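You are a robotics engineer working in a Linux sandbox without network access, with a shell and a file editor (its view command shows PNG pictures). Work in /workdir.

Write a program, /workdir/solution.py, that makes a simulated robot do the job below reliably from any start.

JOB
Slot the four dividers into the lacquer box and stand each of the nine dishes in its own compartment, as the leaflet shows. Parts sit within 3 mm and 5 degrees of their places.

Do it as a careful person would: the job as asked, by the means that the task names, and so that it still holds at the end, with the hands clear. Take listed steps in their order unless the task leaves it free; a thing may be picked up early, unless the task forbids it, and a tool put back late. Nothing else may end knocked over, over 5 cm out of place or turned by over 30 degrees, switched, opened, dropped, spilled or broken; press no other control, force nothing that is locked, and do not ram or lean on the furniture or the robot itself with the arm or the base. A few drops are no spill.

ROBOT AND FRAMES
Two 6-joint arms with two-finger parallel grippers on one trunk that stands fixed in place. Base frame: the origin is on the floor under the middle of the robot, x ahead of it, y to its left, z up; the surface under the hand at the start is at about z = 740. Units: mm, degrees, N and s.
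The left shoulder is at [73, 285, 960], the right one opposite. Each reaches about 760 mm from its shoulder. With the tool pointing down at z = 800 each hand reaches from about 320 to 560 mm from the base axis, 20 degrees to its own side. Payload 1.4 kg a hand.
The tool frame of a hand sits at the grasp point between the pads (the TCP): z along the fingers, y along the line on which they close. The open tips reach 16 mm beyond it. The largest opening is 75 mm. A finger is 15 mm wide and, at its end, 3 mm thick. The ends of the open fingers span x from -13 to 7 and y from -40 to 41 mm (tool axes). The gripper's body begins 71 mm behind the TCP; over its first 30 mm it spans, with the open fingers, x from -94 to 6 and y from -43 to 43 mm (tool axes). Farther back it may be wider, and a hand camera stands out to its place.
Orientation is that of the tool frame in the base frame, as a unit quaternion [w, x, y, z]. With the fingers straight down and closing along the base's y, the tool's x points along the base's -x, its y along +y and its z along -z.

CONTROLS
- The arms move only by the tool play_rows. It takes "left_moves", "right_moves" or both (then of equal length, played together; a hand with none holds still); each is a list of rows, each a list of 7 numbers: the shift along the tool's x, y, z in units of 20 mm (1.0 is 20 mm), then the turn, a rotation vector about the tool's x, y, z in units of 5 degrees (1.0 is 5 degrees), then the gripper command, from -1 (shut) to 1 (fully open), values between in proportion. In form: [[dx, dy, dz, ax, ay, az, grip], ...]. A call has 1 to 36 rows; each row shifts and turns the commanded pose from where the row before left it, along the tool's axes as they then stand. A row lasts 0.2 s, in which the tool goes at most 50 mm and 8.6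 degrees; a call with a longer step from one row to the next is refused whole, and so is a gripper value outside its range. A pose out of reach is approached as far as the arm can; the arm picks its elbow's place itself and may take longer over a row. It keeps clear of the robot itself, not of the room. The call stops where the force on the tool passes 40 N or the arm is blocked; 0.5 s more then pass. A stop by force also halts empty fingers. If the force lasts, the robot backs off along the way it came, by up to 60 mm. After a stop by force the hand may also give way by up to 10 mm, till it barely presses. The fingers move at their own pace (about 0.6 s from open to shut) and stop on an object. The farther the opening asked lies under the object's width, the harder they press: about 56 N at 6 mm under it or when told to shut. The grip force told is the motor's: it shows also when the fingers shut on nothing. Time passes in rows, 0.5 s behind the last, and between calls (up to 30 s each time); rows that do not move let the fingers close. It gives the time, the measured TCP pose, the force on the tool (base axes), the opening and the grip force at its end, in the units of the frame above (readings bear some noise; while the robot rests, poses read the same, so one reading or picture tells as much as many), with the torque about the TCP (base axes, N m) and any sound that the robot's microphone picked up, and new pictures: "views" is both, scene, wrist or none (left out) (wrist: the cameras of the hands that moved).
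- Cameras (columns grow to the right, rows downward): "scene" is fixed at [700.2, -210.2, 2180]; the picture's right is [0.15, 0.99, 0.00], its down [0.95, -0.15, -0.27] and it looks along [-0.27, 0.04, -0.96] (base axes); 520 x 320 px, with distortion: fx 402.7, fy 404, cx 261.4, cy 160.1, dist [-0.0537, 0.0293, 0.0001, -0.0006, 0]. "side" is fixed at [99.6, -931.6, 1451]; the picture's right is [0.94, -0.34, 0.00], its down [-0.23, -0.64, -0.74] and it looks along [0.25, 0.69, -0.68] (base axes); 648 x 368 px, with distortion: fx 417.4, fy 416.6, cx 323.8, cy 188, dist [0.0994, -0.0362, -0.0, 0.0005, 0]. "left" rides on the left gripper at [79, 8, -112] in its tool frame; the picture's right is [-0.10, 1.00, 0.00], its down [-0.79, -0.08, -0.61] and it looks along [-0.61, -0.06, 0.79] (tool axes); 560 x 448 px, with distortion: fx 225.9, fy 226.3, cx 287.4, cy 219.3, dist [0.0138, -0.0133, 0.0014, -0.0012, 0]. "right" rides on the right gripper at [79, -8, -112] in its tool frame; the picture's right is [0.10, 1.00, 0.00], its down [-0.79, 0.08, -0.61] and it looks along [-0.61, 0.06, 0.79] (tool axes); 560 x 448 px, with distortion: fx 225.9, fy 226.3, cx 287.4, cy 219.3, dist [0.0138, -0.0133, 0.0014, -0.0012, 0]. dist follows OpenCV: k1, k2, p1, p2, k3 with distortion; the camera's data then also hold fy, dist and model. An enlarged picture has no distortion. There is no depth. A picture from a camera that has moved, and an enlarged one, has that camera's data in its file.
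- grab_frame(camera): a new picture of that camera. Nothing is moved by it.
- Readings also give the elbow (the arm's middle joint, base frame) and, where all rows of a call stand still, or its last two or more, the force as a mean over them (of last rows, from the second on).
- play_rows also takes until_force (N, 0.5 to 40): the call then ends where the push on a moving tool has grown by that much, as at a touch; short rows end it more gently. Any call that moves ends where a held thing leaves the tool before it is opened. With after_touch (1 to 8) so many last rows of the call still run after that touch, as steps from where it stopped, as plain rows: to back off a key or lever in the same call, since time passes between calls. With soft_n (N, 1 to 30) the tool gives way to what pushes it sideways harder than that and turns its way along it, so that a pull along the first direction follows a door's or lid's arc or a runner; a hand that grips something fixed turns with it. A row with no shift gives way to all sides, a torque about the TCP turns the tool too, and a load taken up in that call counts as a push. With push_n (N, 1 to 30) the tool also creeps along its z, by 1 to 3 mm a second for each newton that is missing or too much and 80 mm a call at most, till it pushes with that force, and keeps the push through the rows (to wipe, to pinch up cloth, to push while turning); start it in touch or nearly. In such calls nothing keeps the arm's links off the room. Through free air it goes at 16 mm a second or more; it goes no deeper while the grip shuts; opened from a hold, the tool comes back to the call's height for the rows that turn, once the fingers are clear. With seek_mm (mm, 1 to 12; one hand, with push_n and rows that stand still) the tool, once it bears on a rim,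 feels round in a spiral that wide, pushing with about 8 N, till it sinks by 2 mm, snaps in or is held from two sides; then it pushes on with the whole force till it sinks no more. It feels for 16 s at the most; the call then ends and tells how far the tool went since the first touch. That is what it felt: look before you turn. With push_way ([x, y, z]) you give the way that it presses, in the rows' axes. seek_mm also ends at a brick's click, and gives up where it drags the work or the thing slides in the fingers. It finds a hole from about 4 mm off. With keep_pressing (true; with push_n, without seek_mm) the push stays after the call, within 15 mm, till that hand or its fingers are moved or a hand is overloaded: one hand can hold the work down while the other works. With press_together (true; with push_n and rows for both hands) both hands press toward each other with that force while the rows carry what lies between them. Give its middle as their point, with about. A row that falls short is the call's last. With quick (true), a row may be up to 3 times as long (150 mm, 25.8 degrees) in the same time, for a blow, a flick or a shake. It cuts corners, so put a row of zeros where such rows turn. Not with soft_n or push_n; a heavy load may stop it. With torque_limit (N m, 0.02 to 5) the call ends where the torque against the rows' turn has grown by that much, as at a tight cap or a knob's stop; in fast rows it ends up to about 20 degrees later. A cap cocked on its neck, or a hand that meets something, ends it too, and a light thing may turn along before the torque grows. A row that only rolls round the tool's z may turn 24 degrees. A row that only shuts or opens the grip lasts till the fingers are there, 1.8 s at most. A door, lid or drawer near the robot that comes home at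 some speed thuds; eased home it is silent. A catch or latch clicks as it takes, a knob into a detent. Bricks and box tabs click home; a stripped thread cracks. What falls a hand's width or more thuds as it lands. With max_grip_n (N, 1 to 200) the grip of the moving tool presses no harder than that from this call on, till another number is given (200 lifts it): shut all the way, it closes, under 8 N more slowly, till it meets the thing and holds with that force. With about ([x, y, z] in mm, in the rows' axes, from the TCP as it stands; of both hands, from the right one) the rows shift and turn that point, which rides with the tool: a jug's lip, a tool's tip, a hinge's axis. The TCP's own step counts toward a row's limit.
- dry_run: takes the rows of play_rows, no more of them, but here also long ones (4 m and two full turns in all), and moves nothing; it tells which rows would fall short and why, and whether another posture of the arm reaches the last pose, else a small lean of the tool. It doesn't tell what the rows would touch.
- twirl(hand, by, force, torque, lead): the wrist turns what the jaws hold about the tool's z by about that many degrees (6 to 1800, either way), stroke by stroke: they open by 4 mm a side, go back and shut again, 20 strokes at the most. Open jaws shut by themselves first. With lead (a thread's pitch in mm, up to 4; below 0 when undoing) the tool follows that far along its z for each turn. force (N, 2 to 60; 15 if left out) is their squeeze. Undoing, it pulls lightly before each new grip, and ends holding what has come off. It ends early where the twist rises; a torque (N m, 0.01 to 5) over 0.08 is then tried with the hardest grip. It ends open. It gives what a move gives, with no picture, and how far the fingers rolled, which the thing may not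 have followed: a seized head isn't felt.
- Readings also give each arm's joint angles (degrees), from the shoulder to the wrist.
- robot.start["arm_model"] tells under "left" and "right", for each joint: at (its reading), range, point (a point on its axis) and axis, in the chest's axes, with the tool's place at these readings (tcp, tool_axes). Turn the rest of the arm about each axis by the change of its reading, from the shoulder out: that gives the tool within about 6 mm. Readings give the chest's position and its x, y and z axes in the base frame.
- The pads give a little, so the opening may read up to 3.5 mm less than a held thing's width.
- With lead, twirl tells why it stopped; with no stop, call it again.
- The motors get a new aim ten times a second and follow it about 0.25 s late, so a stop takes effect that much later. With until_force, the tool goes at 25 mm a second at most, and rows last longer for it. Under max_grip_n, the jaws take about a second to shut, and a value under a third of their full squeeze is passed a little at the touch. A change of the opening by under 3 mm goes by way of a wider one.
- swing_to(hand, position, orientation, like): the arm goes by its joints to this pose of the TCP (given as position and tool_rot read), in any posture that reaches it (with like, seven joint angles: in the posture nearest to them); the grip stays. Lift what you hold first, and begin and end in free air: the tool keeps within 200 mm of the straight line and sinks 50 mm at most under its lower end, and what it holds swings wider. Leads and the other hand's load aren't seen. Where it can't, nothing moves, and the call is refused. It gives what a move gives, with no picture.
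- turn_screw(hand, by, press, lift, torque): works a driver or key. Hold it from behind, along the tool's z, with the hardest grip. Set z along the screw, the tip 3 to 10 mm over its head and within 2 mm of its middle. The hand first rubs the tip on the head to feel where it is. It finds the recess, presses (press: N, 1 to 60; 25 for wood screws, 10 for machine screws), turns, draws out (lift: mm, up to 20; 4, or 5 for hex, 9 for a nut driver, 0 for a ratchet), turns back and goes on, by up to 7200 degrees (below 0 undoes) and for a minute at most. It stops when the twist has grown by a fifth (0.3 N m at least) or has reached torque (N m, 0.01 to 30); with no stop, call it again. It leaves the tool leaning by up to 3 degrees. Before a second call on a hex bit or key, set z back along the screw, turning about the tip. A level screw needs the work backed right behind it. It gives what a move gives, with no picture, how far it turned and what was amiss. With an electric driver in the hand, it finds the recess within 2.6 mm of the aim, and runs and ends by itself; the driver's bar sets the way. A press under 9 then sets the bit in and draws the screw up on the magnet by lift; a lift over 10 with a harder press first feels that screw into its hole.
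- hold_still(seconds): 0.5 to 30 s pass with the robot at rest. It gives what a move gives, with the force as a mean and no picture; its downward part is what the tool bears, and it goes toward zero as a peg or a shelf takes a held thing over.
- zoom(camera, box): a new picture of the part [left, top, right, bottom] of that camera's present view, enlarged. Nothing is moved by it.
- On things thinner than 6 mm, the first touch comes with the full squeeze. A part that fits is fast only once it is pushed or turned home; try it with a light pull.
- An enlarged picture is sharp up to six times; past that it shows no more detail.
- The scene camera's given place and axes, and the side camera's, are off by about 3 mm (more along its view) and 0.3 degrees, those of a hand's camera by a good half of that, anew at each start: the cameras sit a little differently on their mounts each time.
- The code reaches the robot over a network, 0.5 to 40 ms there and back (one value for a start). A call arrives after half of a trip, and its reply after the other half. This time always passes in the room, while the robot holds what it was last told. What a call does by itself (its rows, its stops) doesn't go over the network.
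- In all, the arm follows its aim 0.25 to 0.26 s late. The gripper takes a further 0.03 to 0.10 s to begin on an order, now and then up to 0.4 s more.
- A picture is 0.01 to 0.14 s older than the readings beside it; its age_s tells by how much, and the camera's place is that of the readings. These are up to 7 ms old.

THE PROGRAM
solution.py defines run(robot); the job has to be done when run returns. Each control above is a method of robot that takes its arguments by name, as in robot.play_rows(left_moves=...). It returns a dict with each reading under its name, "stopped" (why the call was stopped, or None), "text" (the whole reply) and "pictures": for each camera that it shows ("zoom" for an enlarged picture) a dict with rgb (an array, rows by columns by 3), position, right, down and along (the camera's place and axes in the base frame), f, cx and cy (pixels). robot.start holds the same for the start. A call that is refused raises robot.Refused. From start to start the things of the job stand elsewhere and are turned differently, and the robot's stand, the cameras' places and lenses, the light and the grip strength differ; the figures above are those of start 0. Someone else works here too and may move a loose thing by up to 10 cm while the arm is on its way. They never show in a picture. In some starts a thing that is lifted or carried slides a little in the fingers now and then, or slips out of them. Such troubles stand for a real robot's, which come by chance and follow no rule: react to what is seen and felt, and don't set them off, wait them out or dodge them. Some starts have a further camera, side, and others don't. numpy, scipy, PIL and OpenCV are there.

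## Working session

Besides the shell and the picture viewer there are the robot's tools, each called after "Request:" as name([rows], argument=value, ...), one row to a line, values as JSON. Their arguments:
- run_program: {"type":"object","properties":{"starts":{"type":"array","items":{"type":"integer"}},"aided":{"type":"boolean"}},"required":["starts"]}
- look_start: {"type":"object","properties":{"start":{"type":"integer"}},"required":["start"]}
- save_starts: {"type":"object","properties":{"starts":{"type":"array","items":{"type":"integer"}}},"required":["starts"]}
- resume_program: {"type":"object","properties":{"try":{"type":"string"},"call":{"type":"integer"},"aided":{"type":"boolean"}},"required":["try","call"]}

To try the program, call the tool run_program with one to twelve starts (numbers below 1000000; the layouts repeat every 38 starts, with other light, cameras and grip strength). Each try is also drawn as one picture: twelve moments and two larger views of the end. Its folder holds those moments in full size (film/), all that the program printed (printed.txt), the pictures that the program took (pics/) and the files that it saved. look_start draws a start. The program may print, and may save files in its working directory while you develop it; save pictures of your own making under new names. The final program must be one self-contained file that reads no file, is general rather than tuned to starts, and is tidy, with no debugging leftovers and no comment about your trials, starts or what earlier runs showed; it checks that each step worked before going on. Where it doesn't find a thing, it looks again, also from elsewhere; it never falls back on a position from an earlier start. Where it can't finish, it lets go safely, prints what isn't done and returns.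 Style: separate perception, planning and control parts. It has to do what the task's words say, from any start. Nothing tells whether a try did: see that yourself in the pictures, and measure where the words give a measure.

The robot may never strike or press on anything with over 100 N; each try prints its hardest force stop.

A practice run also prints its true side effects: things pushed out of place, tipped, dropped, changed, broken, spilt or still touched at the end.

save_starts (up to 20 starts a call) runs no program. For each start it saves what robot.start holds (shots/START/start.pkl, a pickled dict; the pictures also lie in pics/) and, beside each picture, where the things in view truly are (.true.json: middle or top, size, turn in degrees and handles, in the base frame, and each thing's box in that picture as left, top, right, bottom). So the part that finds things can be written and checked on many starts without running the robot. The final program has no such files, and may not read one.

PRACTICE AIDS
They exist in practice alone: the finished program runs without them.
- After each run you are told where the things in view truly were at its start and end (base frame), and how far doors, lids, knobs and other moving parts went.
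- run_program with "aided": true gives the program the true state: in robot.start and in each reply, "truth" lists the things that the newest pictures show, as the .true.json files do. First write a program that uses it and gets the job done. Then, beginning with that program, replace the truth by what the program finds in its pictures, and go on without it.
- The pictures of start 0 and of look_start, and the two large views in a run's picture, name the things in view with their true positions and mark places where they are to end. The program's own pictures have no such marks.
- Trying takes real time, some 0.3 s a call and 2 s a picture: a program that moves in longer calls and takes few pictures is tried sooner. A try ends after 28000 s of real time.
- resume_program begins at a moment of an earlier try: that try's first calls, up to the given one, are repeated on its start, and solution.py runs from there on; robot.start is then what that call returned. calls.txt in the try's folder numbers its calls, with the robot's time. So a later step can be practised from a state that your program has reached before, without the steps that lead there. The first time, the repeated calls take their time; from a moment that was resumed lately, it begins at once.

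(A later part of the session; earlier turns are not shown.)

Request:
run_program(starts=[39,42,43,44,46,47,56,66], aided=true)

```text
start 39: the program ran to its end; ended at 824 s after 405 calls; force stops 0; side effects: none; picture: runs/024_start39/film.png
truly, at the start (base frame, mm): lacquer box middle [370.0, -55.0, 755.0], turned -91.0 degrees; plain divider middle [397.0, 266.0, 755.0], turned 0.0 degrees; black divider middle [398.0, 316.0, 755.0], turned 0.0 degrees; plain divider middle [397.0, 166.0, 755.0], turned 0.0 degrees; black divider middle [397.0, 216.0, 755.0], turned 0.0 degrees; black bean dish middle [415.0, -407.0, 764.0], turned -90.0 degrees; egg roll dish middle [230.0, -235.0, 762.0], turned 172.0 degrees; kelp roll dish middle [457.0, -228.0, 764.0], turned 99.0 degrees; fish cake dish middle [563.0, -546.0, 760.0], turned 111.0 degrees; prawn dish middle [555.0, -117.0, 760.0], turned -99.0 degrees; chestnut dish middle [545.0, -296.0, 764.0], turned -169.0 degrees; lotus root dish middle [323.0, -346.0, 764.0], turned 138.0 degrees; salmon roe dish middle [712.0, -446.0, 760.0], turned 60.0 degrees; carrot dish middle [436.0, -330.0, 764.0], turned -45.0 degrees; serving tray middle [415.0, -325.0, 746.0], turned -90.0 degrees; divider tray middle [397.0, 241.0, 746.0], turned -90.0 degrees
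truly, at the end (base frame, mm): lacquer box middle [370.0, -55.0, 755.0], turned -91.0 degrees; plain divider middle [330.0, -55.0, 758.0], turned -91.0 degrees; black divider middle [369.0, -95.0, 759.0], turned -1.0 degrees; plain divider middle [409.0, -56.0, 758.0], turned -91.0 degrees; black divider middle [370.0, -16.0, 758.0], turned -1.0 degrees; black bean dish middle [376.0, -216.0, 769.0], turned -47.0 degrees; egg roll dish middle [314.0, -239.0, 769.0], turned -177.0 degrees; kelp roll dish middle [290.0, 29.0, 767.0], turned -150.0 degrees; fish cake dish middle [253.0, -8.0, 790.0], turned -129.0 degrees; prawn dish middle [367.0, 25.0, 772.0], turned -90.0 degrees; chestnut dish middle [364.0, -70.0, 774.0], turned -145.0 degrees; lotus root dish middle [463.0, -146.0, 772.0], turned 100.0 degrees; salmon roe dish middle [432.0, -53.0, 772.0], turned 89.0 degrees; carrot dish middle [303.0, -128.0, 772.0], turned -89.0 degrees; divider tray middle [397.0, 241.0, 746.0], turned -90.0 degrees

start 42: the program ran to its end; ended at 764 s after 360 calls; force stops 0; side effects: none; picture: runs/024_start42/film.png
truly, at the start (base frame, mm): lacquer box middle [315.0, -43.0, 755.0], turned -95.0 degrees; plain divider middle [365.0, 260.0, 755.0], turned 0.0 degrees; black divider middle [365.0, 310.0, 755.0], turned 0.0 degrees; plain divider middle [365.0, 160.0, 755.0], turned 0.0 degrees; black divider middle [365.0, 210.0, 755.0], turned 0.0 degrees; black bean dish middle [365.0, -407.0, 764.0], turned -90.0 degrees; egg roll dish middle [483.0, -358.0, 764.0], turned 23.0 degrees; kelp roll dish middle [229.0, -547.0, 760.0], turned 80.0 degrees; fish cake dish middle [354.0, -339.0, 764.0], turned 6.0 degrees; prawn dish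 middle [265.0, -243.0, 764.0], turned 58.0 degrees; chestnut dish middle [544.0, -541.0, 760.0], turned 93.0 degrees; lotus root dish middle [265.0, -407.0, 764.0], turned 132.0 degrees; salmon roe dish middle [399.0, -239.0, 764.0], turned 35.0 degrees; carrot dish middle [432.0, -545.0, 760.0], turned -23.0 degrees; serving tray middle [365.0, -325.0, 746.0], turned -90.0 degrees; divider tray middle [365.0, 235.0, 746.0], turned -90.0 degrees
truly, at the end (base frame, mm): lacquer box middle [315.0, -43.0, 755.0], turned -95.0 degrees; plain divider middle [355.0, -46.0, 758.0], turned -95.0 degrees; black divider middle [312.0, -82.0, 759.0], turned -5.0 degrees; plain divider middle [276.0, -39.0, 758.0], turned -95.0 degrees; black divider middle [319.0, -3.0, 758.0], turned -5.0 degrees; black bean dish middle [324.0, -44.0, 772.0], turned -8.0 degrees; egg roll dish middle [256.0, 54.0, 767.0], turned 62.0 degrees; kelp roll dish middle [310.0, 33.0, 772.0], turned -94.0 degrees; fish cake dish middle [392.0, -118.0, 772.0], turned 88.0 degrees; prawn dish middle [245.0, -187.0, 769.0], turned 7.0 degrees; chestnut dish middle [312.0, -107.0, 774.0], turned 166.0 degrees; lotus root dish middle [237.0, -44.0, 772.0], turned -98.0 degrees; salmon roe dish middle [393.0, -33.0, 772.0], turned 4.0 degrees; carrot dish middle [404.0, 18.0, 772.0], turned 85.0 degrees; divider tray middle [365.0, 235.0, 746.0], turned -90.0 degrees; serving tray middle [365.0, -325.0, 746.0], turned -90.0 degrees
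truly, parts that move: gift box left front ear turns from 90 (shut) to 0 (open) degrees: -0 at the start, -0 to -0 on the way, -0 at the end; gift box front wall turns from 90 (shut) to 0 (open) degrees: 0 at the start, 0 to 0 on the way, 0 at the end

start 43: the program ran to its end; ended at 957 s after 472 calls; force stops 0; side effects: osechi egg roll on the floor; picture: runs/024_start43/film.png
truly, at the start (base frame, mm): lacquer box middle [388.0, -90.0, 755.0], turned -88.0 degrees; plain divider middle [405.0, 219.0, 755.0], turned 3.0 degrees; black divider middle [402.0, 269.0, 755.0], turned 3.0 degrees; plain divider middle [411.0, 119.0, 755.0], turned 3.0 degrees; black divider middle [408.0, 169.0, 755.0], turned 3.0 degrees; black bean dish middle [414.0, -574.0, 760.0], turned 74.0 degrees; egg roll dish middle [494.0, -367.0, 764.0], turned -148.0 degrees; kelp roll dish middle [315.0, -375.0, 764.0], turned -16.0 degrees; fish cake dish middle [515.0, -457.0, 764.0], turned 21.0 degrees; prawn dish middle [379.0, -290.0, 764.0], turned 0.0 degrees; chestnut dish middle [578.0, -567.0, 760.0], turned 74.0 degrees; lotus root dish middle [315.0, -457.0, 764.0], turned 132.0 degrees; salmon roe dish middle [405.0, -450.0, 764.0], turned 145.0 degrees; carrot dish middle [660.0, -463.0, 760.0], turned 20.0 degrees; serving tray middle [415.0, -375.0, 746.0], turned -90.0 degrees; divider tray middle [407.0, 194.0, 746.0], turned -87.0 degrees
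truly, at the end (base frame, mm): lacquer box middle [388.0, -90.0, 755.0], turned -87.0 degrees; plain divider middle [427.0, -88.0, 758.0], turned -87.0 degrees; black divider middle [385.0, -51.0, 759.0], turned 3.0 degrees; plain divider middle [348.0, -92.0, 758.0], turned -87.0 degrees; black divider middle [389.0, -130.0, 758.0], turned 3.0 degrees; black bean dish middle [487.0, -233.0, 771.0], turned 90.0 degrees; egg roll dish middle [19.0, -557.0, 25.0], turned -102.0 degrees; kelp roll dish middle [460.0, -159.0, 774.0], turned 16.0 degrees; fish cake dish middle [307.0, -85.0, 772.0], turned -110.0 degrees; prawn dish middle [461.0, -13.0, 767.0], turned 30.0 degrees; chestnut dish middle [303.0, -177.0, 767.0], turned 163.0 degrees; lotus root dish middle [586.0, -111.0, 765.0], turned 100.0 degrees; salmon roe dish middle [363.0, 52.0, 773.0], turned -166.0 degrees; carrot dish middle [461.0, -339.0, 764.0], turned -10.0 degrees; divider tray middle [407.0, 194.0, 746.0], turned -87.0 degrees

start 44: the program ran to its end; ended at 748 s after 365 calls; force stops 0; side effects: none; picture: runs/024_start44/film.png
truly, at the start (base frame, mm): lacquer box middle [415.0, -40.0, 755.0], turned -94.0 degrees; plain divider middle [465.0, 268.0, 755.0], turned 2.0 degrees; black divider middle [463.0, 318.0, 755.0], turned 2.0 degrees; plain divider middle [469.0, 168.0, 755.0], turned 2.0 degrees; black divider middle [467.0, 218.0, 755.0], turned 2.0 degrees; black bean dish middle [370.0, -228.0, 764.0], turned -57.0 degrees; egg roll dish middle [522.0, -230.0, 764.0], turned 175.0 degrees; kelp roll dish middle [466.0, -554.0, 760.0], turned -168.0 degrees; fish cake dish middle [390.0, -520.0, 760.0], turned -80.0 degrees; prawn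 dish middle [562.0, -348.0, 764.0], turned 174.0 degrees; chestnut dish middle [448.0, -333.0, 764.0], turned -20.0 degrees; lotus root dish middle [661.0, -533.0, 760.0], turned 26.0 degrees; salmon roe dish middle [366.0, -332.0, 764.0], turned 49.0 degrees; carrot dish middle [779.0, -320.0, 760.0], turned -56.0 degrees; serving tray middle [465.0, -325.0, 746.0], turned -90.0 degrees; divider tray middle [466.0, 243.0, 746.0], turned -88.0 degrees
truly, at the end (base frame, mm): lacquer box middle [415.0, -39.0, 755.0], turned -95.0 degrees; plain divider middle [455.0, -43.0, 758.0], turned -95.0 degrees; black divider middle [412.0, -79.0, 758.0], turned -5.0 degrees; plain divider middle [375.0, -36.0, 759.0], turned -94.0 degrees; black divider middle [418.0, 0.0, 759.0], turned -5.0 degrees; black bean dish middle [497.0, 34.0, 772.0], turned -48.0 degrees; egg roll dish middle [336.0, -32.0, 772.0], turned -97.0 degrees; kelp roll dish middle [434.0, -191.0, 770.0], turned -118.0 degrees; fish cake dish middle [410.0, -105.0, 772.0], turned 14.0 degrees; prawn dish middle [410.0, 30.0, 774.0], turned -161.0 degrees; chestnut dish middle [296.0, -179.0, 763.0], turned 24.0 degrees; lotus root dish middle [526.0, -147.0, 790.0], turned 66.0 degrees; salmon roe dish middle [359.0, 50.0, 772.0], turned 86.0 degrees; carrot dish middle [779.0, -320.0, 760.0], turned -56.0 degrees; divider tray middle [466.0, 243.0, 746.0], turned -88.0 degrees

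start 46: the program ran to its end; ended at 772 s after 365 calls; force stops 0; side effects: none; picture: runs/024_start46/film.png
truly, at the start (base frame, mm): lacquer box middle [424.0, -6.0, 755.0], turned -90.0 degrees; plain divider middle [453.0, 314.0, 755.0], turned -4.0 degrees; black divider middle [456.0, 364.0, 755.0], turned -4.0 degrees; plain divider middle [446.0, 214.0, 755.0], turned -4.0 degrees; black divider middle [449.0, 264.0, 755.0], turned -4.0 degrees; black bean dish middle [419.0, -364.0, 764.0], turned -180.0 degrees; egg roll dish middle [501.0, -181.0, 764.0], turned -84.0 degrees; kelp roll dish middle [365.0, -275.0, 764.0], turned -16.0 degrees; fish cake dish middle [654.0, -435.0, 760.0], turned 8.0 degrees; prawn dish middle [365.0, -193.0, 764.0], turned 58.0 degrees; chestnut dish middle [553.0, -323.0, 764.0], turned 95.0 degrees; lotus root dish middle [456.0, -487.0, 760.0], turned -90.0 degrees; salmon roe dish middle [476.0, -258.0, 764.0], turned -34.0 degrees; carrot dish middle [280.0, -355.0, 762.0], turned -150.0 degrees; divider tray middle [451.0, 289.0, 746.0], turned -94.0 degrees; serving tray middle [465.0, -275.0, 746.0], turned -90.0 degrees
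truly, at the end (base frame, mm): lacquer box middle [424.0, -6.0, 755.0], turned -90.0 degrees; plain divider middle [463.0, -6.0, 758.0], turned -90.0 degrees; black divider middle [424.0, 34.0, 758.0], turned 0.0 degrees; plain divider middle [384.0, -5.0, 758.0], turned -90.0 degrees; black divider middle [424.0, -45.0, 759.0], turned 0.0 degrees; black bean dish middle [499.0, -74.0, 772.0], turned -90.0 degrees; egg roll dish middle [466.0, 43.0, 790.0], turned -54.0 degrees; kelp roll dish middle [398.0, 43.0, 790.0], turned 34.0 degrees; fish cake dish middle [426.0, -2.0, 772.0], turned 94.0 degrees; prawn dish middle [443.0, -202.0, 764.0], turned -60.0 degrees; chestnut dish middle [542.0, -195.0, 769.0], turned 172.0 degrees; lotus root dish middle [356.0, 83.0, 772.0], turned -98.0 degrees; salmon roe dish middle [341.0, 5.0, 772.0], turned 4.0 degrees; carrot dish middle [349.0, -73.0, 767.0], turned -68.0 degrees; divider tray middle [451.0, 289.0, 746.0], turned -94.0 degrees

start 47: the program ran to its end; ended at 756 s after 369 calls; force stops 0; side effects: none; picture: runs/024_start47/film.png
truly, at the start (base frame, mm): lacquer box middle [420.0, -95.0, 755.0], turned -90.0 degrees; plain divider middle [469.0, 214.0, 755.0], turned -3.0 degrees; black divider middle [471.0, 264.0, 755.0], turned -3.0 degrees; plain divider middle [463.0, 114.0, 755.0], turned -3.0 degrees; black divider middle [466.0, 164.0, 755.0], turned -3.0 degrees; black bean dish middle [384.0, -456.0, 764.0], turned -151.0 degrees; egg roll dish middle [554.0, -432.0, 764.0], turned -46.0 degrees; kelp roll dish middle [755.0, -365.0, 760.0], turned 178.0 degrees; fish cake dish middle [431.0, -586.0, 760.0], turned 39.0 degrees; prawn dish middle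 [339.0, -366.0, 764.0], turned -129.0 degrees; chestnut dish middle [445.0, -378.0, 764.0], turned 74.0 degrees; lotus root dish middle [572.0, -551.0, 760.0], turned 117.0 degrees; salmon roe dish middle [340.0, -286.0, 764.0], turned -106.0 degrees; carrot dish middle [602.0, -203.0, 760.0], turned 9.0 degrees; divider tray middle [467.0, 189.0, 746.0], turned -93.0 degrees; serving tray middle [465.0, -375.0, 746.0], turned -90.0 degrees
truly, at the end (base frame, mm): lacquer box middle [420.0, -95.0, 755.0], turned -90.0 degrees; plain divider middle [459.0, -95.0, 759.0], turned -90.0 degrees; black divider middle [420.0, -135.0, 758.0], turned 0.0 degrees; plain divider middle [380.0, -95.0, 758.0], turned -90.0 degrees; black divider middle [420.0, -56.0, 758.0], turned 0.0 degrees; black bean dish middle [344.0, -4.0, 767.0], turned -82.0 degrees; egg roll dish middle [488.0, -22.0, 772.0], turned 1.0 degrees; kelp roll dish middle [755.0, -365.0, 760.0], turned 178.0 degrees; fish cake dish middle [305.0, -123.0, 790.0], turned 119.0 degrees; prawn dish middle [440.0, -328.0, 764.0], turned 163.0 degrees; chestnut dish middle [422.0, -11.0, 772.0], turned 90.0 degrees; lotus root dish middle [330.0, -169.0, 772.0], turned -180.0 degrees; salmon roe dish middle [486.0, -178.0, 772.0], turned -87.0 degrees; carrot dish middle [524.0, 9.0, 793.0], turned -41.0 degrees

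start 56: the program ran to its end; ended at 780 s after 380 calls; force stops 0; side effects: osechi carrot is still touched; picture: runs/024_start56/film.png
truly, at the start (base frame, mm): lacquer box middle [360.0, -39.0, 755.0], turned -88.0 degrees; plain divider middle [415.0, 260.0, 755.0], turned 0.0 degrees; black divider middle [415.0, 310.0, 755.0], turned 0.0 degrees; plain divider middle [415.0, 160.0, 755.0], turned 0.0 degrees; black divider middle [415.0, 210.0, 755.0], turned 0.0 degrees; black bean dish middle [440.0, -520.0, 760.0], turned -49.0 degrees; egg roll dish middle [723.0, -335.0, 760.0], turned 7.0 degrees; kelp roll dish middle [315.0, -325.0, 764.0], turned -16.0 degrees; fish cake dish middle [443.0, -412.0, 764.0], turned 121.0 degrees; prawn dish middle [230.0, -246.0, 762.0], turned -7.0 degrees; chestnut dish middle [515.0, -325.0, 764.0], turned 95.0 degrees; lotus root dish middle [325.0, -517.0, 760.0], turned 2.0 degrees; salmon roe dish middle [326.0, -231.0, 764.0], turned -37.0 degrees; carrot dish middle [423.0, -285.0, 764.0], turned -174.0 degrees; serving tray middle [415.0, -325.0, 746.0], turned -90.0 degrees; divider tray middle [415.0, 235.0, 746.0], turned -90.0 degrees
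truly, at the end (base frame, mm): lacquer box middle [360.0, -39.0, 755.0], turned -88.0 degrees; plain divider middle [399.0, -38.0, 758.0], turned -88.0 degrees; black divider middle [358.0, 1.0, 758.0], turned 2.0 degrees; plain divider middle [320.0, -40.0, 759.0], turned -88.0 degrees; black divider middle [360.0, -79.0, 758.0], turned 2.0 degrees; black bean dish middle [327.0, -185.0, 772.0], turned 1.0 degrees; egg roll dish middle [361.0, 31.0, 772.0], turned -1.0 degrees; kelp roll dish middle [360.0, -42.0, 772.0], turned 39.0 degrees; fish cake dish middle [445.0, -413.0, 764.0], turned 120.0 degrees; prawn dish middle [442.0, -122.0, 767.0], turned -137.0 degrees; chestnut dish middle [469.0, -213.0, 770.0], turned 103.0 degrees; lotus root dish middle [275.0, 32.0, 772.0], turned 174.0 degrees; salmon roe dish middle [293.0, -122.0, 772.0], turned 172.0 degrees; carrot dish middle [105.0, 66.0, 160.0], turned 162.0 degrees; divider tray middle [415.0, 235.0, 746.0], turned -90.0 degrees

start 66: the program ran to its end; ended at 716 s after 336 calls; force stops 0; side effects: osechi prawn on the floor; picture: runs/024_start66/film.png
truly, at the start (base frame, mm): lacquer box middle [404.0, -47.0, 755.0], turned -92.0 degrees; plain divider middle [461.0, 265.0, 755.0], turned 3.0 degrees; black divider middle [458.0, 315.0, 755.0], turned 3.0 degrees; plain divider middle [466.0, 166.0, 755.0], turned 3.0 degrees; black divider middle [463.0, 215.0, 755.0], turned 3.0 degrees; black bean dish middle [793.0, -356.0, 760.0], turned -21.0 degrees; egg roll dish middle [577.0, -54.0, 760.0], turned 96.0 degrees; kelp roll dish middle [552.0, -546.0, 760.0], turned 169.0 degrees; fish cake dish middle [450.0, -522.0, 760.0], turned 16.0 degrees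; prawn dish middle [280.0, -284.0, 762.0], turned -64.0 degrees; chestnut dish middle [565.0, -325.0, 764.0], turned 95.0 degrees; lotus root dish middle [418.0, -389.0, 764.0], turned 167.0 degrees; salmon roe dish middle [475.0, -228.0, 764.0], turned -63.0 degrees; carrot dish middle [565.0, -411.0, 764.0], turned 122.0 degrees; divider tray middle [462.0, 240.0, 746.0], turned -87.0 degrees; serving tray middle [465.0, -325.0, 746.0], turned -90.0 degrees
truly, at the end (base frame, mm): lacquer box middle [404.0, -47.0, 755.0], turned -92.0 degrees; plain divider middle [444.0, -48.0, 758.0], turned -92.0 degrees; black divider middle [405.0, -8.0, 758.0], turned -2.0 degrees; plain divider middle [365.0, -46.0, 758.0], turned -92.0 degrees; black divider middle [403.0, -86.0, 758.0], turned -2.0 degrees; black bean dish middle [793.0, -356.0, 760.0], turned -21.0 degrees; egg roll dish middle [488.0, 39.0, 772.0], turned 94.0 degrees; kelp roll dish middle [327.0, -194.0, 771.0], turned -118.0 degrees; fish cake dish middle [328.0, -129.0, 772.0], turned 160.0 degrees; prawn dish middle [-119.0, 349.0, 25.0], turned -166.0 degrees; chestnut dish middle [322.0, 31.0, 772.0], turned 169.0 degrees; lotus root dish middle [481.0, -141.0, 772.0], turned -167.0 degrees; salmon roe dish middle [397.0, -31.0, 772.0], turned 0.0 degrees; carrot dish middle [430.0, 98.0, 771.0], turned -165.0 degrees; divider tray middle [462.0, 241.0, 746.0], turned -87.0 degrees
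```

```bash
cd /workdir; ls; ls src dev runs | head -150; wc -l src/*.py
```

```text
dev
pics
runs
shots
solution.py
src
start0
dev:
a.png
b.png
bars.py
base0.py
build.py
cache
crop.py
drop.py
e1.py
e2.py
e3.py
ed.py
exp.py
exp1.py
exp2.py
exp3.py
exp4.py
exp_fine.py
g1.py
g2.py
g3.py
g4.py
k.py
kin0.py
lib.py
lint.py
m0.png
m12.png
m24.png
m36.png
mklooks.py
mont.py
ov.py
poses3.pkl
resume.py
rows.npy
show.py
src_020
src_023
t1.py
t10.py
t11.py
t12.py
t13.py
t14.py
t15.py
t16.py
t17.py
t18.py
t2.py
t20.py
t21.py
t22.py
t23.py
t24.py
t25.py
t26.py
t3.py
t30.py
t31.py
t32.py
t33.py
t34.py
t35.py
t36.py
t37.py
t38.py
t39.py
t4.py
t5.py
t6.py
t7.py
t8.py
t9.py
trace.py
util.py
view0.py

runs:
003_start2
004_start2
005_start2
006_start3
007_start3
008_start0
008_start15
009_start3
009_start7
010_start12
010_start17
010_start22
010_start24
010_start28
010_start34
010_start6
010_start7
011_start3
012_start3
013_start3
014_start3
015_start12
015_start3
015_start7
016_start12
016_start3
016_start7
017_start41
017_start45
017_start50
017_start62
018_start41
019_start41
019_start62
020_start100
020_start39
020_start44
020_start53
020_start56
020_start60
020_start65
020_start66
020_start70
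020_start72
020_start73
020_start88
021_start100
021_start39
021_start44
021_start53
021_start56
021_start60
021_start65
021_start72
021_start73
021_start88
022_start44
022_start60
022_start73
023_start39
023_start42
023_start43
023_start44
023_start46
023_start47
023_start53
023_start56
023_start60
023_start65
  162 src/p0_base.py
  165 src/p1_edges.py
  128 src/p2_shapes.py
  214 src/p3_survey.py
  346 src/p4_plan.py
  202 src/p5_arm.py
  453 src/p6_job.py
 1670 total
```

```bash
cd /workdir; cat src/p0_base.py src/p1_edges.py src/p2_shapes.py
```

```text
"""Fill the New Year box: four dividers into their slots, then nine dishes into their compartments.

The fixed camera gives the layout of the table. The hand cameras give the true pose of the hand, the box and
the held part, by fitting the known shapes to edges in the picture, and every fine move is closed over them.
Lengths are in mm, angles in degrees, poses are 4 x 4 matrices.
"""
import itertools
from dataclasses import dataclass, field, replace
from functools import partial

import cv2
import numpy as np
from scipy.optimize import least_squares
from scipy.sparse.csgraph import dijkstra
from scipy.spatial.transform import Rotation

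# ======================================================================================================
# The parts, the robot and plain geometry
# ======================================================================================================

TABLE_Z, TRAY_Z = 740.0, 744.0
WORK_AREA = ((60, -800), (980, 720))

# The box's frame lies in the middle of its underside, with x toward the back row.
BOX_OUTER, BOX_INNER, BOX_LINER = 122.55, 119.2, 115.7
BOX_TOP, BOX_FLOOR = 30.0, 7.0
SLOT_AT, SLOT_HALF = 39.5, 2.8

# A divider's frame lies in the middle of its lower edge, with x along it.
BAR_HALF, BAR_SIDE, BAR_TOP = 118.5, 2.5, 23.0
NOTCH_MOUTH = 4.9
BAR_CLIP = ((78, -7, 0), (100, 7, 9))       # the tray holds each end in such a clip

# A dish's frame lies in the middle of its foot.
DISH_RADIUS, DISH_MOUTH, DISH_RIM, DISH_TOP = 25.7, 22.7, 35.5, 40.0
DISH_HIP, DISH_FOOT = (24.3, 7.7), (19.0, 0.2)      # radius and height of the wall's lower edge and of the foot ring
DISH_MIDDLE = np.array([0.0, 0.0, 26.0])            # where the pads take it
DISH_WEIGHT = 0.8
FALLEN = 8.0                                        # tilted by more than this, it does not stand on its foot

# The leaflet's frame lies in the middle of its lower edge, with x toward its back.
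LEAFLET_HALF, LEAFLET_LENGTH, LEAFLET_LEAN = 210.0, 297.0, 27.0

# The arm: first axis, shoulder offset, upper arm, forearm (with its crank), wrist link and wrist centre to TCP.
ARM_ROOT = {"left": np.array([60.0, 300.0, 960.0]), "right": np.array([60.0, -300.0, 960.0])}
SHOULDER, UPPER_ARM, FOREARM, CRANK, WRIST = 20.0, 264.0, 252.24, 13.76, 74.0
WRIST_TO_TCP = np.array([44.0, 0.0, 166.33])
JOINT_MIN = np.array([-148.0, -88.0, CRANK, -88.0, -88.0, -118.0])
JOINT_MAX = np.array([148.0, 118.0, 175.0, 88.0, 88.0, 118.0])
TOOL_DOWN = np.diag([-1.0, 1.0, -1.0])
FULL_OPENING = 75.0
HAND_CAMERA = np.array([82.0, 0.0, -116.0])
ARM_PLATE = ((-65, -420, 833), (166, 420, 893))     # the arms stand on it; the robot keeps 9 mm clear of it

# A finger in sections, from its tip up: z, least x and thickness. Its edge toward the camera is straight.
FINGER = np.array([[16, -6, 3], [0, -22, 6], [-20, -45, 12], [-45, -95, 21], [-57, -95, 24]], float)
FINGER_FRONT = 6.5

X, Y, Z = np.eye(3)
inv = np.linalg.inv


def turn(vector):
    """Rotation matrices from rotation vectors."""
    return Rotation.from_rotvec(np.array(vector, float), degrees=True).as_matrix()


def turn_of(matrix):
    """The rotation vector of a rotation or a pose."""
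    return Rotation.from_matrix(np.array(matrix[..., :3, :3])).as_rotvec(degrees=True)


def pose(position=(0, 0, 0), rotation=np.eye(3)):
    position = np.asarray(position, float)
    result = np.zeros(np.broadcast_shapes(position.shape[:-1], rotation.shape[:-2]) + (4, 4))
    result[..., :3, :3], result[..., :3, 3], result[..., 3, 3] = rotation, position, 1.0
    return result


def level_pose(position, yaw):
    return pose(position, turn(Z * yaw))


def nudge(step):
    """The pose for a small shift and turn, given as six numbers."""
    return pose(step[:3], turn(step[3:6]))


def raised(frame, height):
    return pose(Z * height) @ frame


def apply(frame, points):
    return np.asarray(points, float) @ frame[:3, :3].T + frame[:3, 3]


def wrap(angle, period=360.0):
    return (angle + period / 2) % period - period / 2


def yaw_of(frame):
    return np.degrees(np.arctan2(frame[..., 1, 0], frame[..., 0, 0]))


def tilt_of(frame):
    return np.degrees(np.arccos(np.clip(frame[2, 2], -1, 1)))


def distance(first, second):
    return np.linalg.norm((first - second)[:3, 3])


def upright(dish):
    """The pose of a dish if it were set upright about its middle."""
    return pose(apply(dish, DISH_MIDDLE) - DISH_MIDDLE)


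def unit(vectors):
    return vectors / (np.linalg.norm(vectors, axis=-1, keepdims=True) + 1e-12)


def circle(count):
    angles = np.arange(count) * 2 * np.pi / count
    return np.stack([np.cos(angles), np.sin(angles), 0 * angles], -1)


def forward(side, joints):
    """The tool's pose for the joints: swing, shoulder, elbow, wrist pitch, wrist side, roll."""
    swing, shoulder, elbow, pitch, sideways, roll = joints
    links = np.radians([shoulder, shoulder + elbow - CRANK, shoulder + elbow + pitch])
    lengths = np.array([UPPER_ARM, FOREARM, WRIST])
    plane, nod, tip, spin = turn([Z * swing, Y * (shoulder + elbow + pitch - 180), X * sideways, Z * roll])
    wrist = ARM_ROOT[side] + plane @ [SHOULDER + lengths @ np.sin(links), 0, lengths @ np.cos(links)]
    rotation = plane @ nod @ tip @ spin @ TOOL_DOWN
    return pose(wrist + rotation @ WRIST_TO_TCP, rotation)


def inverse(side, tool):
    """The joints for one or many tool poses; NaN where the arm is too short."""
    wrist = tool[..., :3, 3] - tool[..., :3, :3] @ WRIST_TO_TCP - ARM_ROOT[side]
    swing = np.arctan2(wrist[..., 1], wrist[..., 0])
    hand = turn(-np.degrees(swing)[..., None] * Z) @ tool[..., :3, :3] @ TOOL_DOWN
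    nod = np.arctan2(hand[..., 0, 2], hand[..., 2, 2])
    sideways = -np.arcsin(np.clip(hand[..., 1, 2], -1, 1))
    roll = np.arctan2(hand[..., 1, 0], hand[..., 1, 1])
    out = np.hypot(wrist[..., 0], wrist[..., 1]) - SHOULDER + WRIST * np.sin(nod)
    up = wrist[..., 2] + WRIST * np.cos(nod)
    cosine = (out ** 2 + up ** 2 - UPPER_ARM ** 2 - FOREARM ** 2) / (2 * UPPER_ARM * FOREARM)
    bend = np.arccos(np.where(np.abs(cosine) <= 1, cosine, np.nan))
    shoulder = np.arctan2(out, up) - np.arctan2(FOREARM * np.sin(bend), UPPER_ARM + FOREARM * np.cos(bend))
    elbow = bend + np.radians(CRANK)
    return np.degrees(np.stack([swing, shoulder, elbow, nod - shoulder - elbow + np.pi, sideways, roll], -1))


def twist(start, end):
    """The shift and the turn, in base axes, that lead from one pose to another."""
    return np.concatenate([end[:3, 3] - start[:3, 3], turn_of(end[:3, :3] @ start[:3, :3].T)])


def joint_jacobian(place, joints):
    here = place(joints)
    return np.stack([twist(here, place(joints + 0.01 * axis)) for axis in np.eye(6)], 1) / 0.01
# ======================================================================================================
# Perception: pictures, and shapes fitted to their edges
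# ======================================================================================================

class View:
    """A picture with its camera. The pose is the given one until a better one is put in its place."""

    def __init__(self, picture):
        self.rgb = picture["rgb"].astype(np.float32)
        self.smooth = cv2.GaussianBlur(self.rgb, (0, 0), 0.7)
        self.size = np.array(self.rgb.shape[1::-1])
        left, _, right = np.linalg.svd(np.column_stack([picture["right"], picture["down"], picture["along"]]))
        self.pose = self.given = pose(picture["position"], left @ right)
        self.focal = np.array([picture["f"], picture.get("fy", picture["f"])])
        self.centre = np.array([picture["cx"], picture["cy"]])
        self.distortion = np.asarray(picture.get("dist", np.zeros(5)), float)
        self.hidden = np.zeros(self.rgb.shape[:2], np.uint8)

    def project(self, points):
        local = (np.asarray(points, float) - self.pose[:3, 3]) @ self.pose[:3, :3]
        x, y = np.moveaxis(local[..., :2] / np.maximum(local[..., 2:], 0.5), -1, 0)
        k1, k2, p1, p2, k3 = self.distortion
        r2 = x * x + y * y
        gain = 1 + r2 * (k1 + r2 * (k2 + r2 * k3))
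        bent = np.stack([x * gain + 2 * p1 * x * y + p2 * (r2 + 2 * x * x),
                         y * gain + 2 * p2 * x * y + p1 * (r2 + 2 * y * y)], -1)
        return np.where((r2 < 3)[..., None], bent, np.stack([x, y], -1)) * self.focal + self.centre

    def on_plane(self, pixels, height):
        """Where the rays through these pixels meet a level plane."""
        flat = (np.asarray(pixels, float).reshape(-1, 1, 2) - self.centre) / self.focal
        flat = cv2.undistortPoints(flat, np.eye(3), self.distortion).reshape(-1, 2)
        rays = np.column_stack([flat, np.ones(len(flat))]) @ self.pose[:3, :3].T
        return self.pose[:3, 3] + rays * ((height - self.pose[2, 3]) / rays[:, 2:])

    def shows(self, pixels, hidden=None):
        inside = ((pixels >= 2) & (pixels <= self.size - 3)).all(-1)
        column, row = np.moveaxis(np.clip(np.rint(pixels), 0, self.size - 1).astype(int), -1, 0)
        return inside & ((self.hidden if hidden is None else hidden)[row, column] == 0)

    def colours(self, pixels, image=None):
        return cv2.remap(self.smooth if image is None else image, pixels.astype(np.float32), None,
                         cv2.INTER_LINEAR, borderMode=cv2.BORDER_REPLICATE)

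    def pixels_per_mm(self, point):
        return self.focal[0] / max((point - self.pose[:3, 3]) @ self.pose[:3, 2], 60.0)

    def covered(self, solids, margin=3):
        """The part of the picture that these convex solids cover."""
        mask = np.zeros_like(self.hidden)
        for corners in solids:
            ahead = corners[(corners - self.pose[:3, 3]) @ self.pose[:3, 2] > 8]
            if len(ahead) > 2:
                outline = cv2.convexHull(np.rint(self.project(ahead)).astype(np.int32))
                cv2.fillConvexPoly(mask, outline, 1)
                cv2.polylines(mask, [outline], True, 1, 2 * margin)
        return mask


# An edge sample is four vectors: its place, the edge's direction, the side toward which the colour measure
# grows, and that measure as weights on red, green and blue. ANY_CHANGE takes every change of colour.
REDNESS, BLUENESS, WOODINESS = np.array([1.0, -1.0, 0.0]), np.array([-0.6, 0.0, 1.0]), np.array([0.7, 0.0, -0.7])
LIGHTNESS, GLOW, ANY_CHANGE = np.array([0.0, 1.0, 0.0]), np.array([1.0, 0.0, 0.0]), np.zeros(3)


def edge_samples(places, along, toward, measure):
    return np.stack(np.broadcast_arrays(np.asarray(places, float), along, toward, measure), 1)


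def edge_line(start, end, toward, measure, spacing=3.0):
    start, end = np.array(start, float), np.array(end, float)
    count = max(2, int(round(np.linalg.norm(end - start) / spacing)) + 1)
    return edge_samples(np.linspace(start, end, count), unit(end - start), toward, measure)


def moved_edges(frame, edges):
    result = edges.copy()
    result[:, :3] = edges[:, :3] @ frame[:3, :3].T
    result[:, 0] += frame[:3, 3]
    return result


@dataclass
class Fit:
    pose: np.ndarray
    share: float        # of the edge samples in view, the part that lies on an edge of the picture
    count: int          # edge samples in view

    def holds(self, share, count=20):
        return self.share >= share and self.count >= count


def edge_candidates(view, pixels, normals, measures, reach, hidden, keep=5):
    """Offsets along each normal at which the picture has an edge of the right kind, and a weight for each."""
    steps = np.arange(-np.ceil(reach) - 1.5, np.ceil(reach) + 1.6, 0.5)
    across = pixels[:, None] + steps[:, None] * normals[:, None]
    beside = normals[:, None, ::-1] * [1, -1]
    profile = sum(view.colours(across + k * beside) for k in (-1, 0, 1)) / 3
    slope = profile[:, 4:] - profile[:, :-4]
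    strength = np.where(measures.any(1)[:, None], np.einsum("nsc,nc->ns", slope, measures),
                        0.7 * np.linalg.norm(slope, axis=2))
    before, here, after = strength[:, :-2], strength[:, 1:-1], strength[:, 2:]
    peaks = np.where((here >= before) & (here > after) & view.shows(across[:, 3:-3], hidden), here, 0)
    offsets = steps[3:-3] + 0.25 * (before - after) / np.minimum(before - 2 * here + after, -1e-6) * (peaks > 0)
    best = np.argsort(-peaks, axis=1)[:, :keep]
    peaks = np.maximum(np.take_along_axis(peaks, best, 1) - 3, 0)
    return np.take_along_axis(offsets, best, 1), peaks / (peaks + 8)


def anneal(starts, jacobian, offsets, weights, so_far, widths):
    """Pull each start onto the candidates by soft assignment; give the best step and each sample's support.

    Steps are in units of the guess's uncertainty, so the prior on the whole step is a unit normal.
    """
    steps = starts
    trust = min(1.0, 80 / len(jacobian))
    pairs = (jacobian[:, :, None] * jacobian[:, None]).reshape(len(jacobian), -1)
    for width in widths:
        near = weights * np.exp(-0.5 * ((offsets - (steps @ jacobian.T)[..., None]) / width) ** 2)
        near *= trust / width ** 2 / (near.sum(-1, keepdims=True) + 0.15)
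        normal = (near.sum(-1) @ pairs).reshape(-1, 6, 6) + np.eye(6)
        steps = np.linalg.solve(normal, ((near * offsets).sum(-1) @ jacobian - so_far)[..., None])[..., 0]
    support = (weights * np.exp(-0.5 * ((offsets - (steps @ jacobian.T)[..., None]) / (1.5 * widths[-1])) ** 2)).max(-1)
    best = np.argmax(2 * trust * support.sum(1) - 0.5 * ((steps + so_far) ** 2).sum(1))
    return steps[best], support[best]


def fit_shape(view, outline, guess, doubt, pivot=None, hidden=None):
    """Move a shape from its guessed pose onto the picture's edges.

    outline(eye) gives the shape's edge samples as seen from eye, both in the shape's frame. doubt tells how far
    the guess may be off, as a shift and a turn along the axes of pivot (the shape's own frame by default).
    """
    pivot = guess if pivot is None else pivot
    doubt, rest = np.asarray(doubt, float), inv(pivot) @ guess
    scatter = np.random.default_rng(0).normal(size=(48, 6)) * np.linspace(0, 1.6, 48)[:, None] ** 0.5
    state, result = np.zeros(6), Fit(guess, 0.0, 0)

    def placed(amounts):
        return pivot @ nudge(amounts * doubt) @ rest

    for spread in (1.0, 0.2, 0.0):
        frame = placed(state)
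        edges = outline(apply(inv(frame), view.pose[:3, 3]))
        edges = edges[view.shows(view.project(apply(frame, edges[:, 0])), hidden)]
        if len(edges) < 6:
            return Fit(guess, 0.0, len(edges))
        places, along, toward, measures = edges.transpose(1, 0, 2)
        pixels = view.project(apply(frame, places))
        normals = unit(view.project(apply(frame, places + 0.1 * along)) - pixels)[:, ::-1] * [1, -1]
        normals *= np.sign(((view.project(apply(frame, places + 0.1 * toward)) - pixels) * normals).sum(1))[:, None]
        jacobian = np.stack([((view.project(apply(placed(state + 0.01 * axis), places)) - pixels) * normals).sum(1)
                             for axis in np.eye(6)], 1) / 0.01
        unsure = spread * np.percentile(np.linalg.norm(jacobian, axis=1), 90)
        offsets, weights = edge_candidates(view, pixels, normals, measures, min(3 + 3 * unsure, 70), hidden)
        widths = np.geomspace(1 + 0.6 * unsure, 0.6 + 0.06 * unsure, 8 if spread else 4)
        step, support = anneal(scatter[:48 if spread else 1] * spread, jacobian, offsets, weights, state, widths)
        state = state + step
        result = Fit(placed(state), float(np.mean(support > 0.2)), len(edges))
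    return result


def best_fit(view, outline, guesses, doubt):
    return max((fit_shape(view, outline, guess, doubt) for guess in guesses),
               key=lambda fit: fit.share, default=Fit(np.eye(4), 0.0, 0))
BAR_CONTRAST = {("plain", "tray"): WOODINESS, ("plain", "box"): LIGHTNESS,
                ("black", "tray"): -BLUENESS, ("black", "box"): -REDNESS}
BAR_BLOOM = {"plain": 0.1, "black": -0.03}      # a light thing looks a little wider than it is, a dark one narrower


def box_outline(eye, filled=()):
    """The rim and the slots, and the top edges of the dividers that are in; filled lists (kind, pose)."""
    edges = []
    pieces = ((-113, -SLOT_AT - 7), (-SLOT_AT + 7, SLOT_AT - 7), (SLOT_AT + 7, 113))
    for quarter in range(4):
        wall = level_pose((0, 0, 0), 90 * quarter)
        lines = [edge_line((BOX_OUTER, -119, BOX_TOP), (BOX_OUTER, 119, BOX_TOP), X, LIGHTNESS, 4)
                 ] if eye @ wall[:3, 0] < BOX_OUTER else []
        lines += [edge_line((BOX_INNER, a, BOX_TOP), (BOX_INNER, b, BOX_TOP), -X, REDNESS, 4) for a, b in pieces]
        for slot in (-SLOT_AT, SLOT_AT):
            mouth = apply(wall, (BOX_LINER, slot, 0))
            free = all(abs(apply(inv(frame), mouth)[1]) > 5 for _, frame in filled)
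            if free and BOX_LINER - eye @ wall[:3, 0] > 0.2 * eye[2]:
                lines += [edge_line((BOX_LINER, slot + side * SLOT_HALF, 10), (BOX_LINER, slot + side * SLOT_HALF, 25),
                                    side * Y, GLOW) for side in (-1, 1)]
        edges.append(moved_edges(wall, np.concatenate(lines)))
    for kind, frame in filled:
        across = apply(inv(frame), eye)[1]
        for side in (-1, 1):
            if kind == "plain" or side * across < BAR_SIDE:
                toward, measure = (-side * Y, LIGHTNESS) if kind == "plain" else (side * Y, REDNESS)
                edges += [moved_edges(frame, edge_line((a, side * BAR_SIDE, BAR_TOP), (b, side * BAR_SIDE, BAR_TOP),
                                                       toward, measure, 4)) for a, b in pieces]
    return np.concatenate(edges)


def bar_outline(eye, kind, ground):
    """A divider's silhouette against the tray or the box, and the edges of its top face.

    Black lacquer mirrors the ground where it is seen at a grazing angle, and is as dark as its top where it is not.
    """
    contrast = BAR_CONTRAST[kind, ground]
    half, middle = np.array([BAR_HALF, BAR_SIDE + BAR_BLOOM[kind], BAR_TOP / 2]), Z * BAR_TOP / 2
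    edges = []
    for first, second in itertools.combinations((X, -X, Y, -Y, -Z, Z), 2):
        along = np.cross(first, second)
        seen = [(eye - middle) @ face > half @ np.abs(face) for face in (first, second)]
        crease = all(seen) and second[2] > 0
        if along.any() and (seen[0] != seen[1] or crease):
            centre, reach = middle + half * (first + second), (half - 0.8) * along
            line = edge_line(centre - reach, centre + reach, -first if seen[1] else -second,
                             ANY_CHANGE if crease else contrast, np.abs(along) @ (2.5, 0.4, 1.5))
            facing = unit(eye - line[:, 0]) @ (first if seen[0] else second)
            edges.append(line if kind == "plain" else line[facing < 0.35 if crease else facing > 0.15])
    edges = np.concatenate(edges)
    in_notch = (np.abs(np.abs(edges[:, 0, 0]) - SLOT_AT) < NOTCH_MOUTH) & ((edges[:, 0, 2] > 1) == (kind == "plain"))
    return edges[~in_notch]


def bar_ends_there(view, bar, kind, ground):
    """Whether the divider's colour stops at its near end. Its long edges fit as well when it lies farther along."""
    inside = np.linspace((3 - BAR_HALF, 0, BAR_TOP), (8 - BAR_HALF, 0, BAR_TOP), 5)
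    end_face_shows = apply(inv(bar), view.pose[:3, 3])[0] < -BAR_HALF
    beyond = inside - 11 * X - Z * BAR_TOP * end_face_shows
    on, off = np.median(view.colours(view.project(apply(bar, np.stack([inside, beyond])))), 1)
    return (on - off) @ BAR_CONTRAST[kind, ground] > 12


def dish_outline(eye, sunk=False):
    """Both edges of a dish's rim, as far as the food leaves them free, and its silhouette unless it is sunk in the box."""
    outward, aside = circle(72), np.hypot(*eye[:2]) + 1
    along, ahead = np.cross(Z, outward), outward @ eye
    steepness, behind = (eye[2] - DISH_RIM) / aside, -ahead / aside

    def arc(radius, height, shown):
        return edge_samples(outward * radius + Z * height, along, outward - Z, ANY_CHANGE)[shown]

    edges = [arc(DISH_RADIUS, DISH_RIM, behind < max(0.6 * steepness, -0.2)),
             arc(DISH_MOUTH, DISH_RIM, (behind < 0.4 * steepness - 0.1) & (steepness > 0))]
    (hip_radius, hip_height), (foot_radius, foot_height) = DISH_HIP, DISH_FOOT
    if not sunk:
        foot = outward * foot_radius + Z * foot_height
        past_hip = (foot + (eye - foot) * hip_height / max(eye[2], hip_height))[:, :2]
        from_below = behind < -0.6 * steepness - 0.3
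        edges += [arc(*DISH_HIP, (ahead > DISH_RADIUS + 0.2 * abs(eye[2])) | from_below),
                  arc(*DISH_FOOT, (np.linalg.norm(past_hip, axis=1) > hip_radius + 1) & (behind < -0.3) | from_below)]
    if abs(steepness) < 1.7:
        for side in (-1, 1):
            flank = turn(Z * side * np.degrees(np.arccos(DISH_RADIUS / aside))) @ unit(eye * [1, 1, 0])
            top, hip = flank * DISH_RADIUS + Z * DISH_RIM, flank * hip_radius + Z * hip_height
            edges.append(edge_line(top, (top + hip) / 2 if sunk else hip, flank, ANY_CHANGE, 2.2)[1:])
    return np.concatenate(edges)


def leaflet_outline(eye):
    up = turn(Y * LEAFLET_LEAN) @ Z * LEAFLET_LENGTH
    sides = [edge_line(side * LEAFLET_HALF, side * LEAFLET_HALF + up, -side, Z, 6) for side in (Y, -Y)]
    return np.concatenate(sides + [edge_line(-Y * LEAFLET_HALF, Y * LEAFLET_HALF, unit(up), Z, 6)])


def cuboid(low, high):
    return np.array([[x, y, z] for x in (low[0], high[0]) for y in (low[1], high[1]) for z in (low[2], high[2])], float)


BAR_HULL = cuboid((-BAR_HALF, -BAR_SIDE, 0), (BAR_HALF, BAR_SIDE, BAR_TOP))
DISH_HULL = np.concatenate([circle(16) * DISH_RADIUS + Z * height for height in (2, DISH_RIM)])
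PLATE_HULL = np.array(list(itertools.product(*map(np.linspace, *ARM_PLATE, (8, 29, 2)))))


def finger_sections(opening, side):
    """The corners of each section of one finger, in the tool's frame."""
    return np.array([[(x, side * (opening / 2 + y), z) for x in (back, FINGER_FRONT) for y in (0, thickness)]
                     for z, back, thickness in FINGER])


def gripper_solids(tool, opening):
    solids = [cuboid((-95, -45, -100), (8, 45, -55))]
    for side in (-1, 1):
        sections = finger_sections(opening, side)
        solids += [np.concatenate(pair) for pair in zip(sections, sections[1:])]
    return [apply(tool, solid) for solid in solids]


def finger_outline(eye, opening):
    """The fingers' silhouette as the hand's own camera sees it, in the tool's frame."""
    inner = [(-9, 0.56, 13), (-16, 0.61, 6), (-24.3, 1.17, -2), (-33.5, 2.13, -10), (-45, 3.32, -20)]
    outer = [(FINGER_FRONT, y, z) for y, z in
             ((2.8, 13), (4.13, 6), (5.61, -2), (6.9, -10), (10.52, -20), (14.81, -30), (18.9, -40))]
    chains = [(np.array(chain) + Y * opening / 2) * (1, side, 1) for side in (-1, 1) for chain in (inner, outer)]
    return np.concatenate([edge_samples(np.linspace(a, b, 5, endpoint=False), unit(b - a), Y, ANY_CHANGE)
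                           for chain in chains for a, b in zip(chain, chain[1:])])
```

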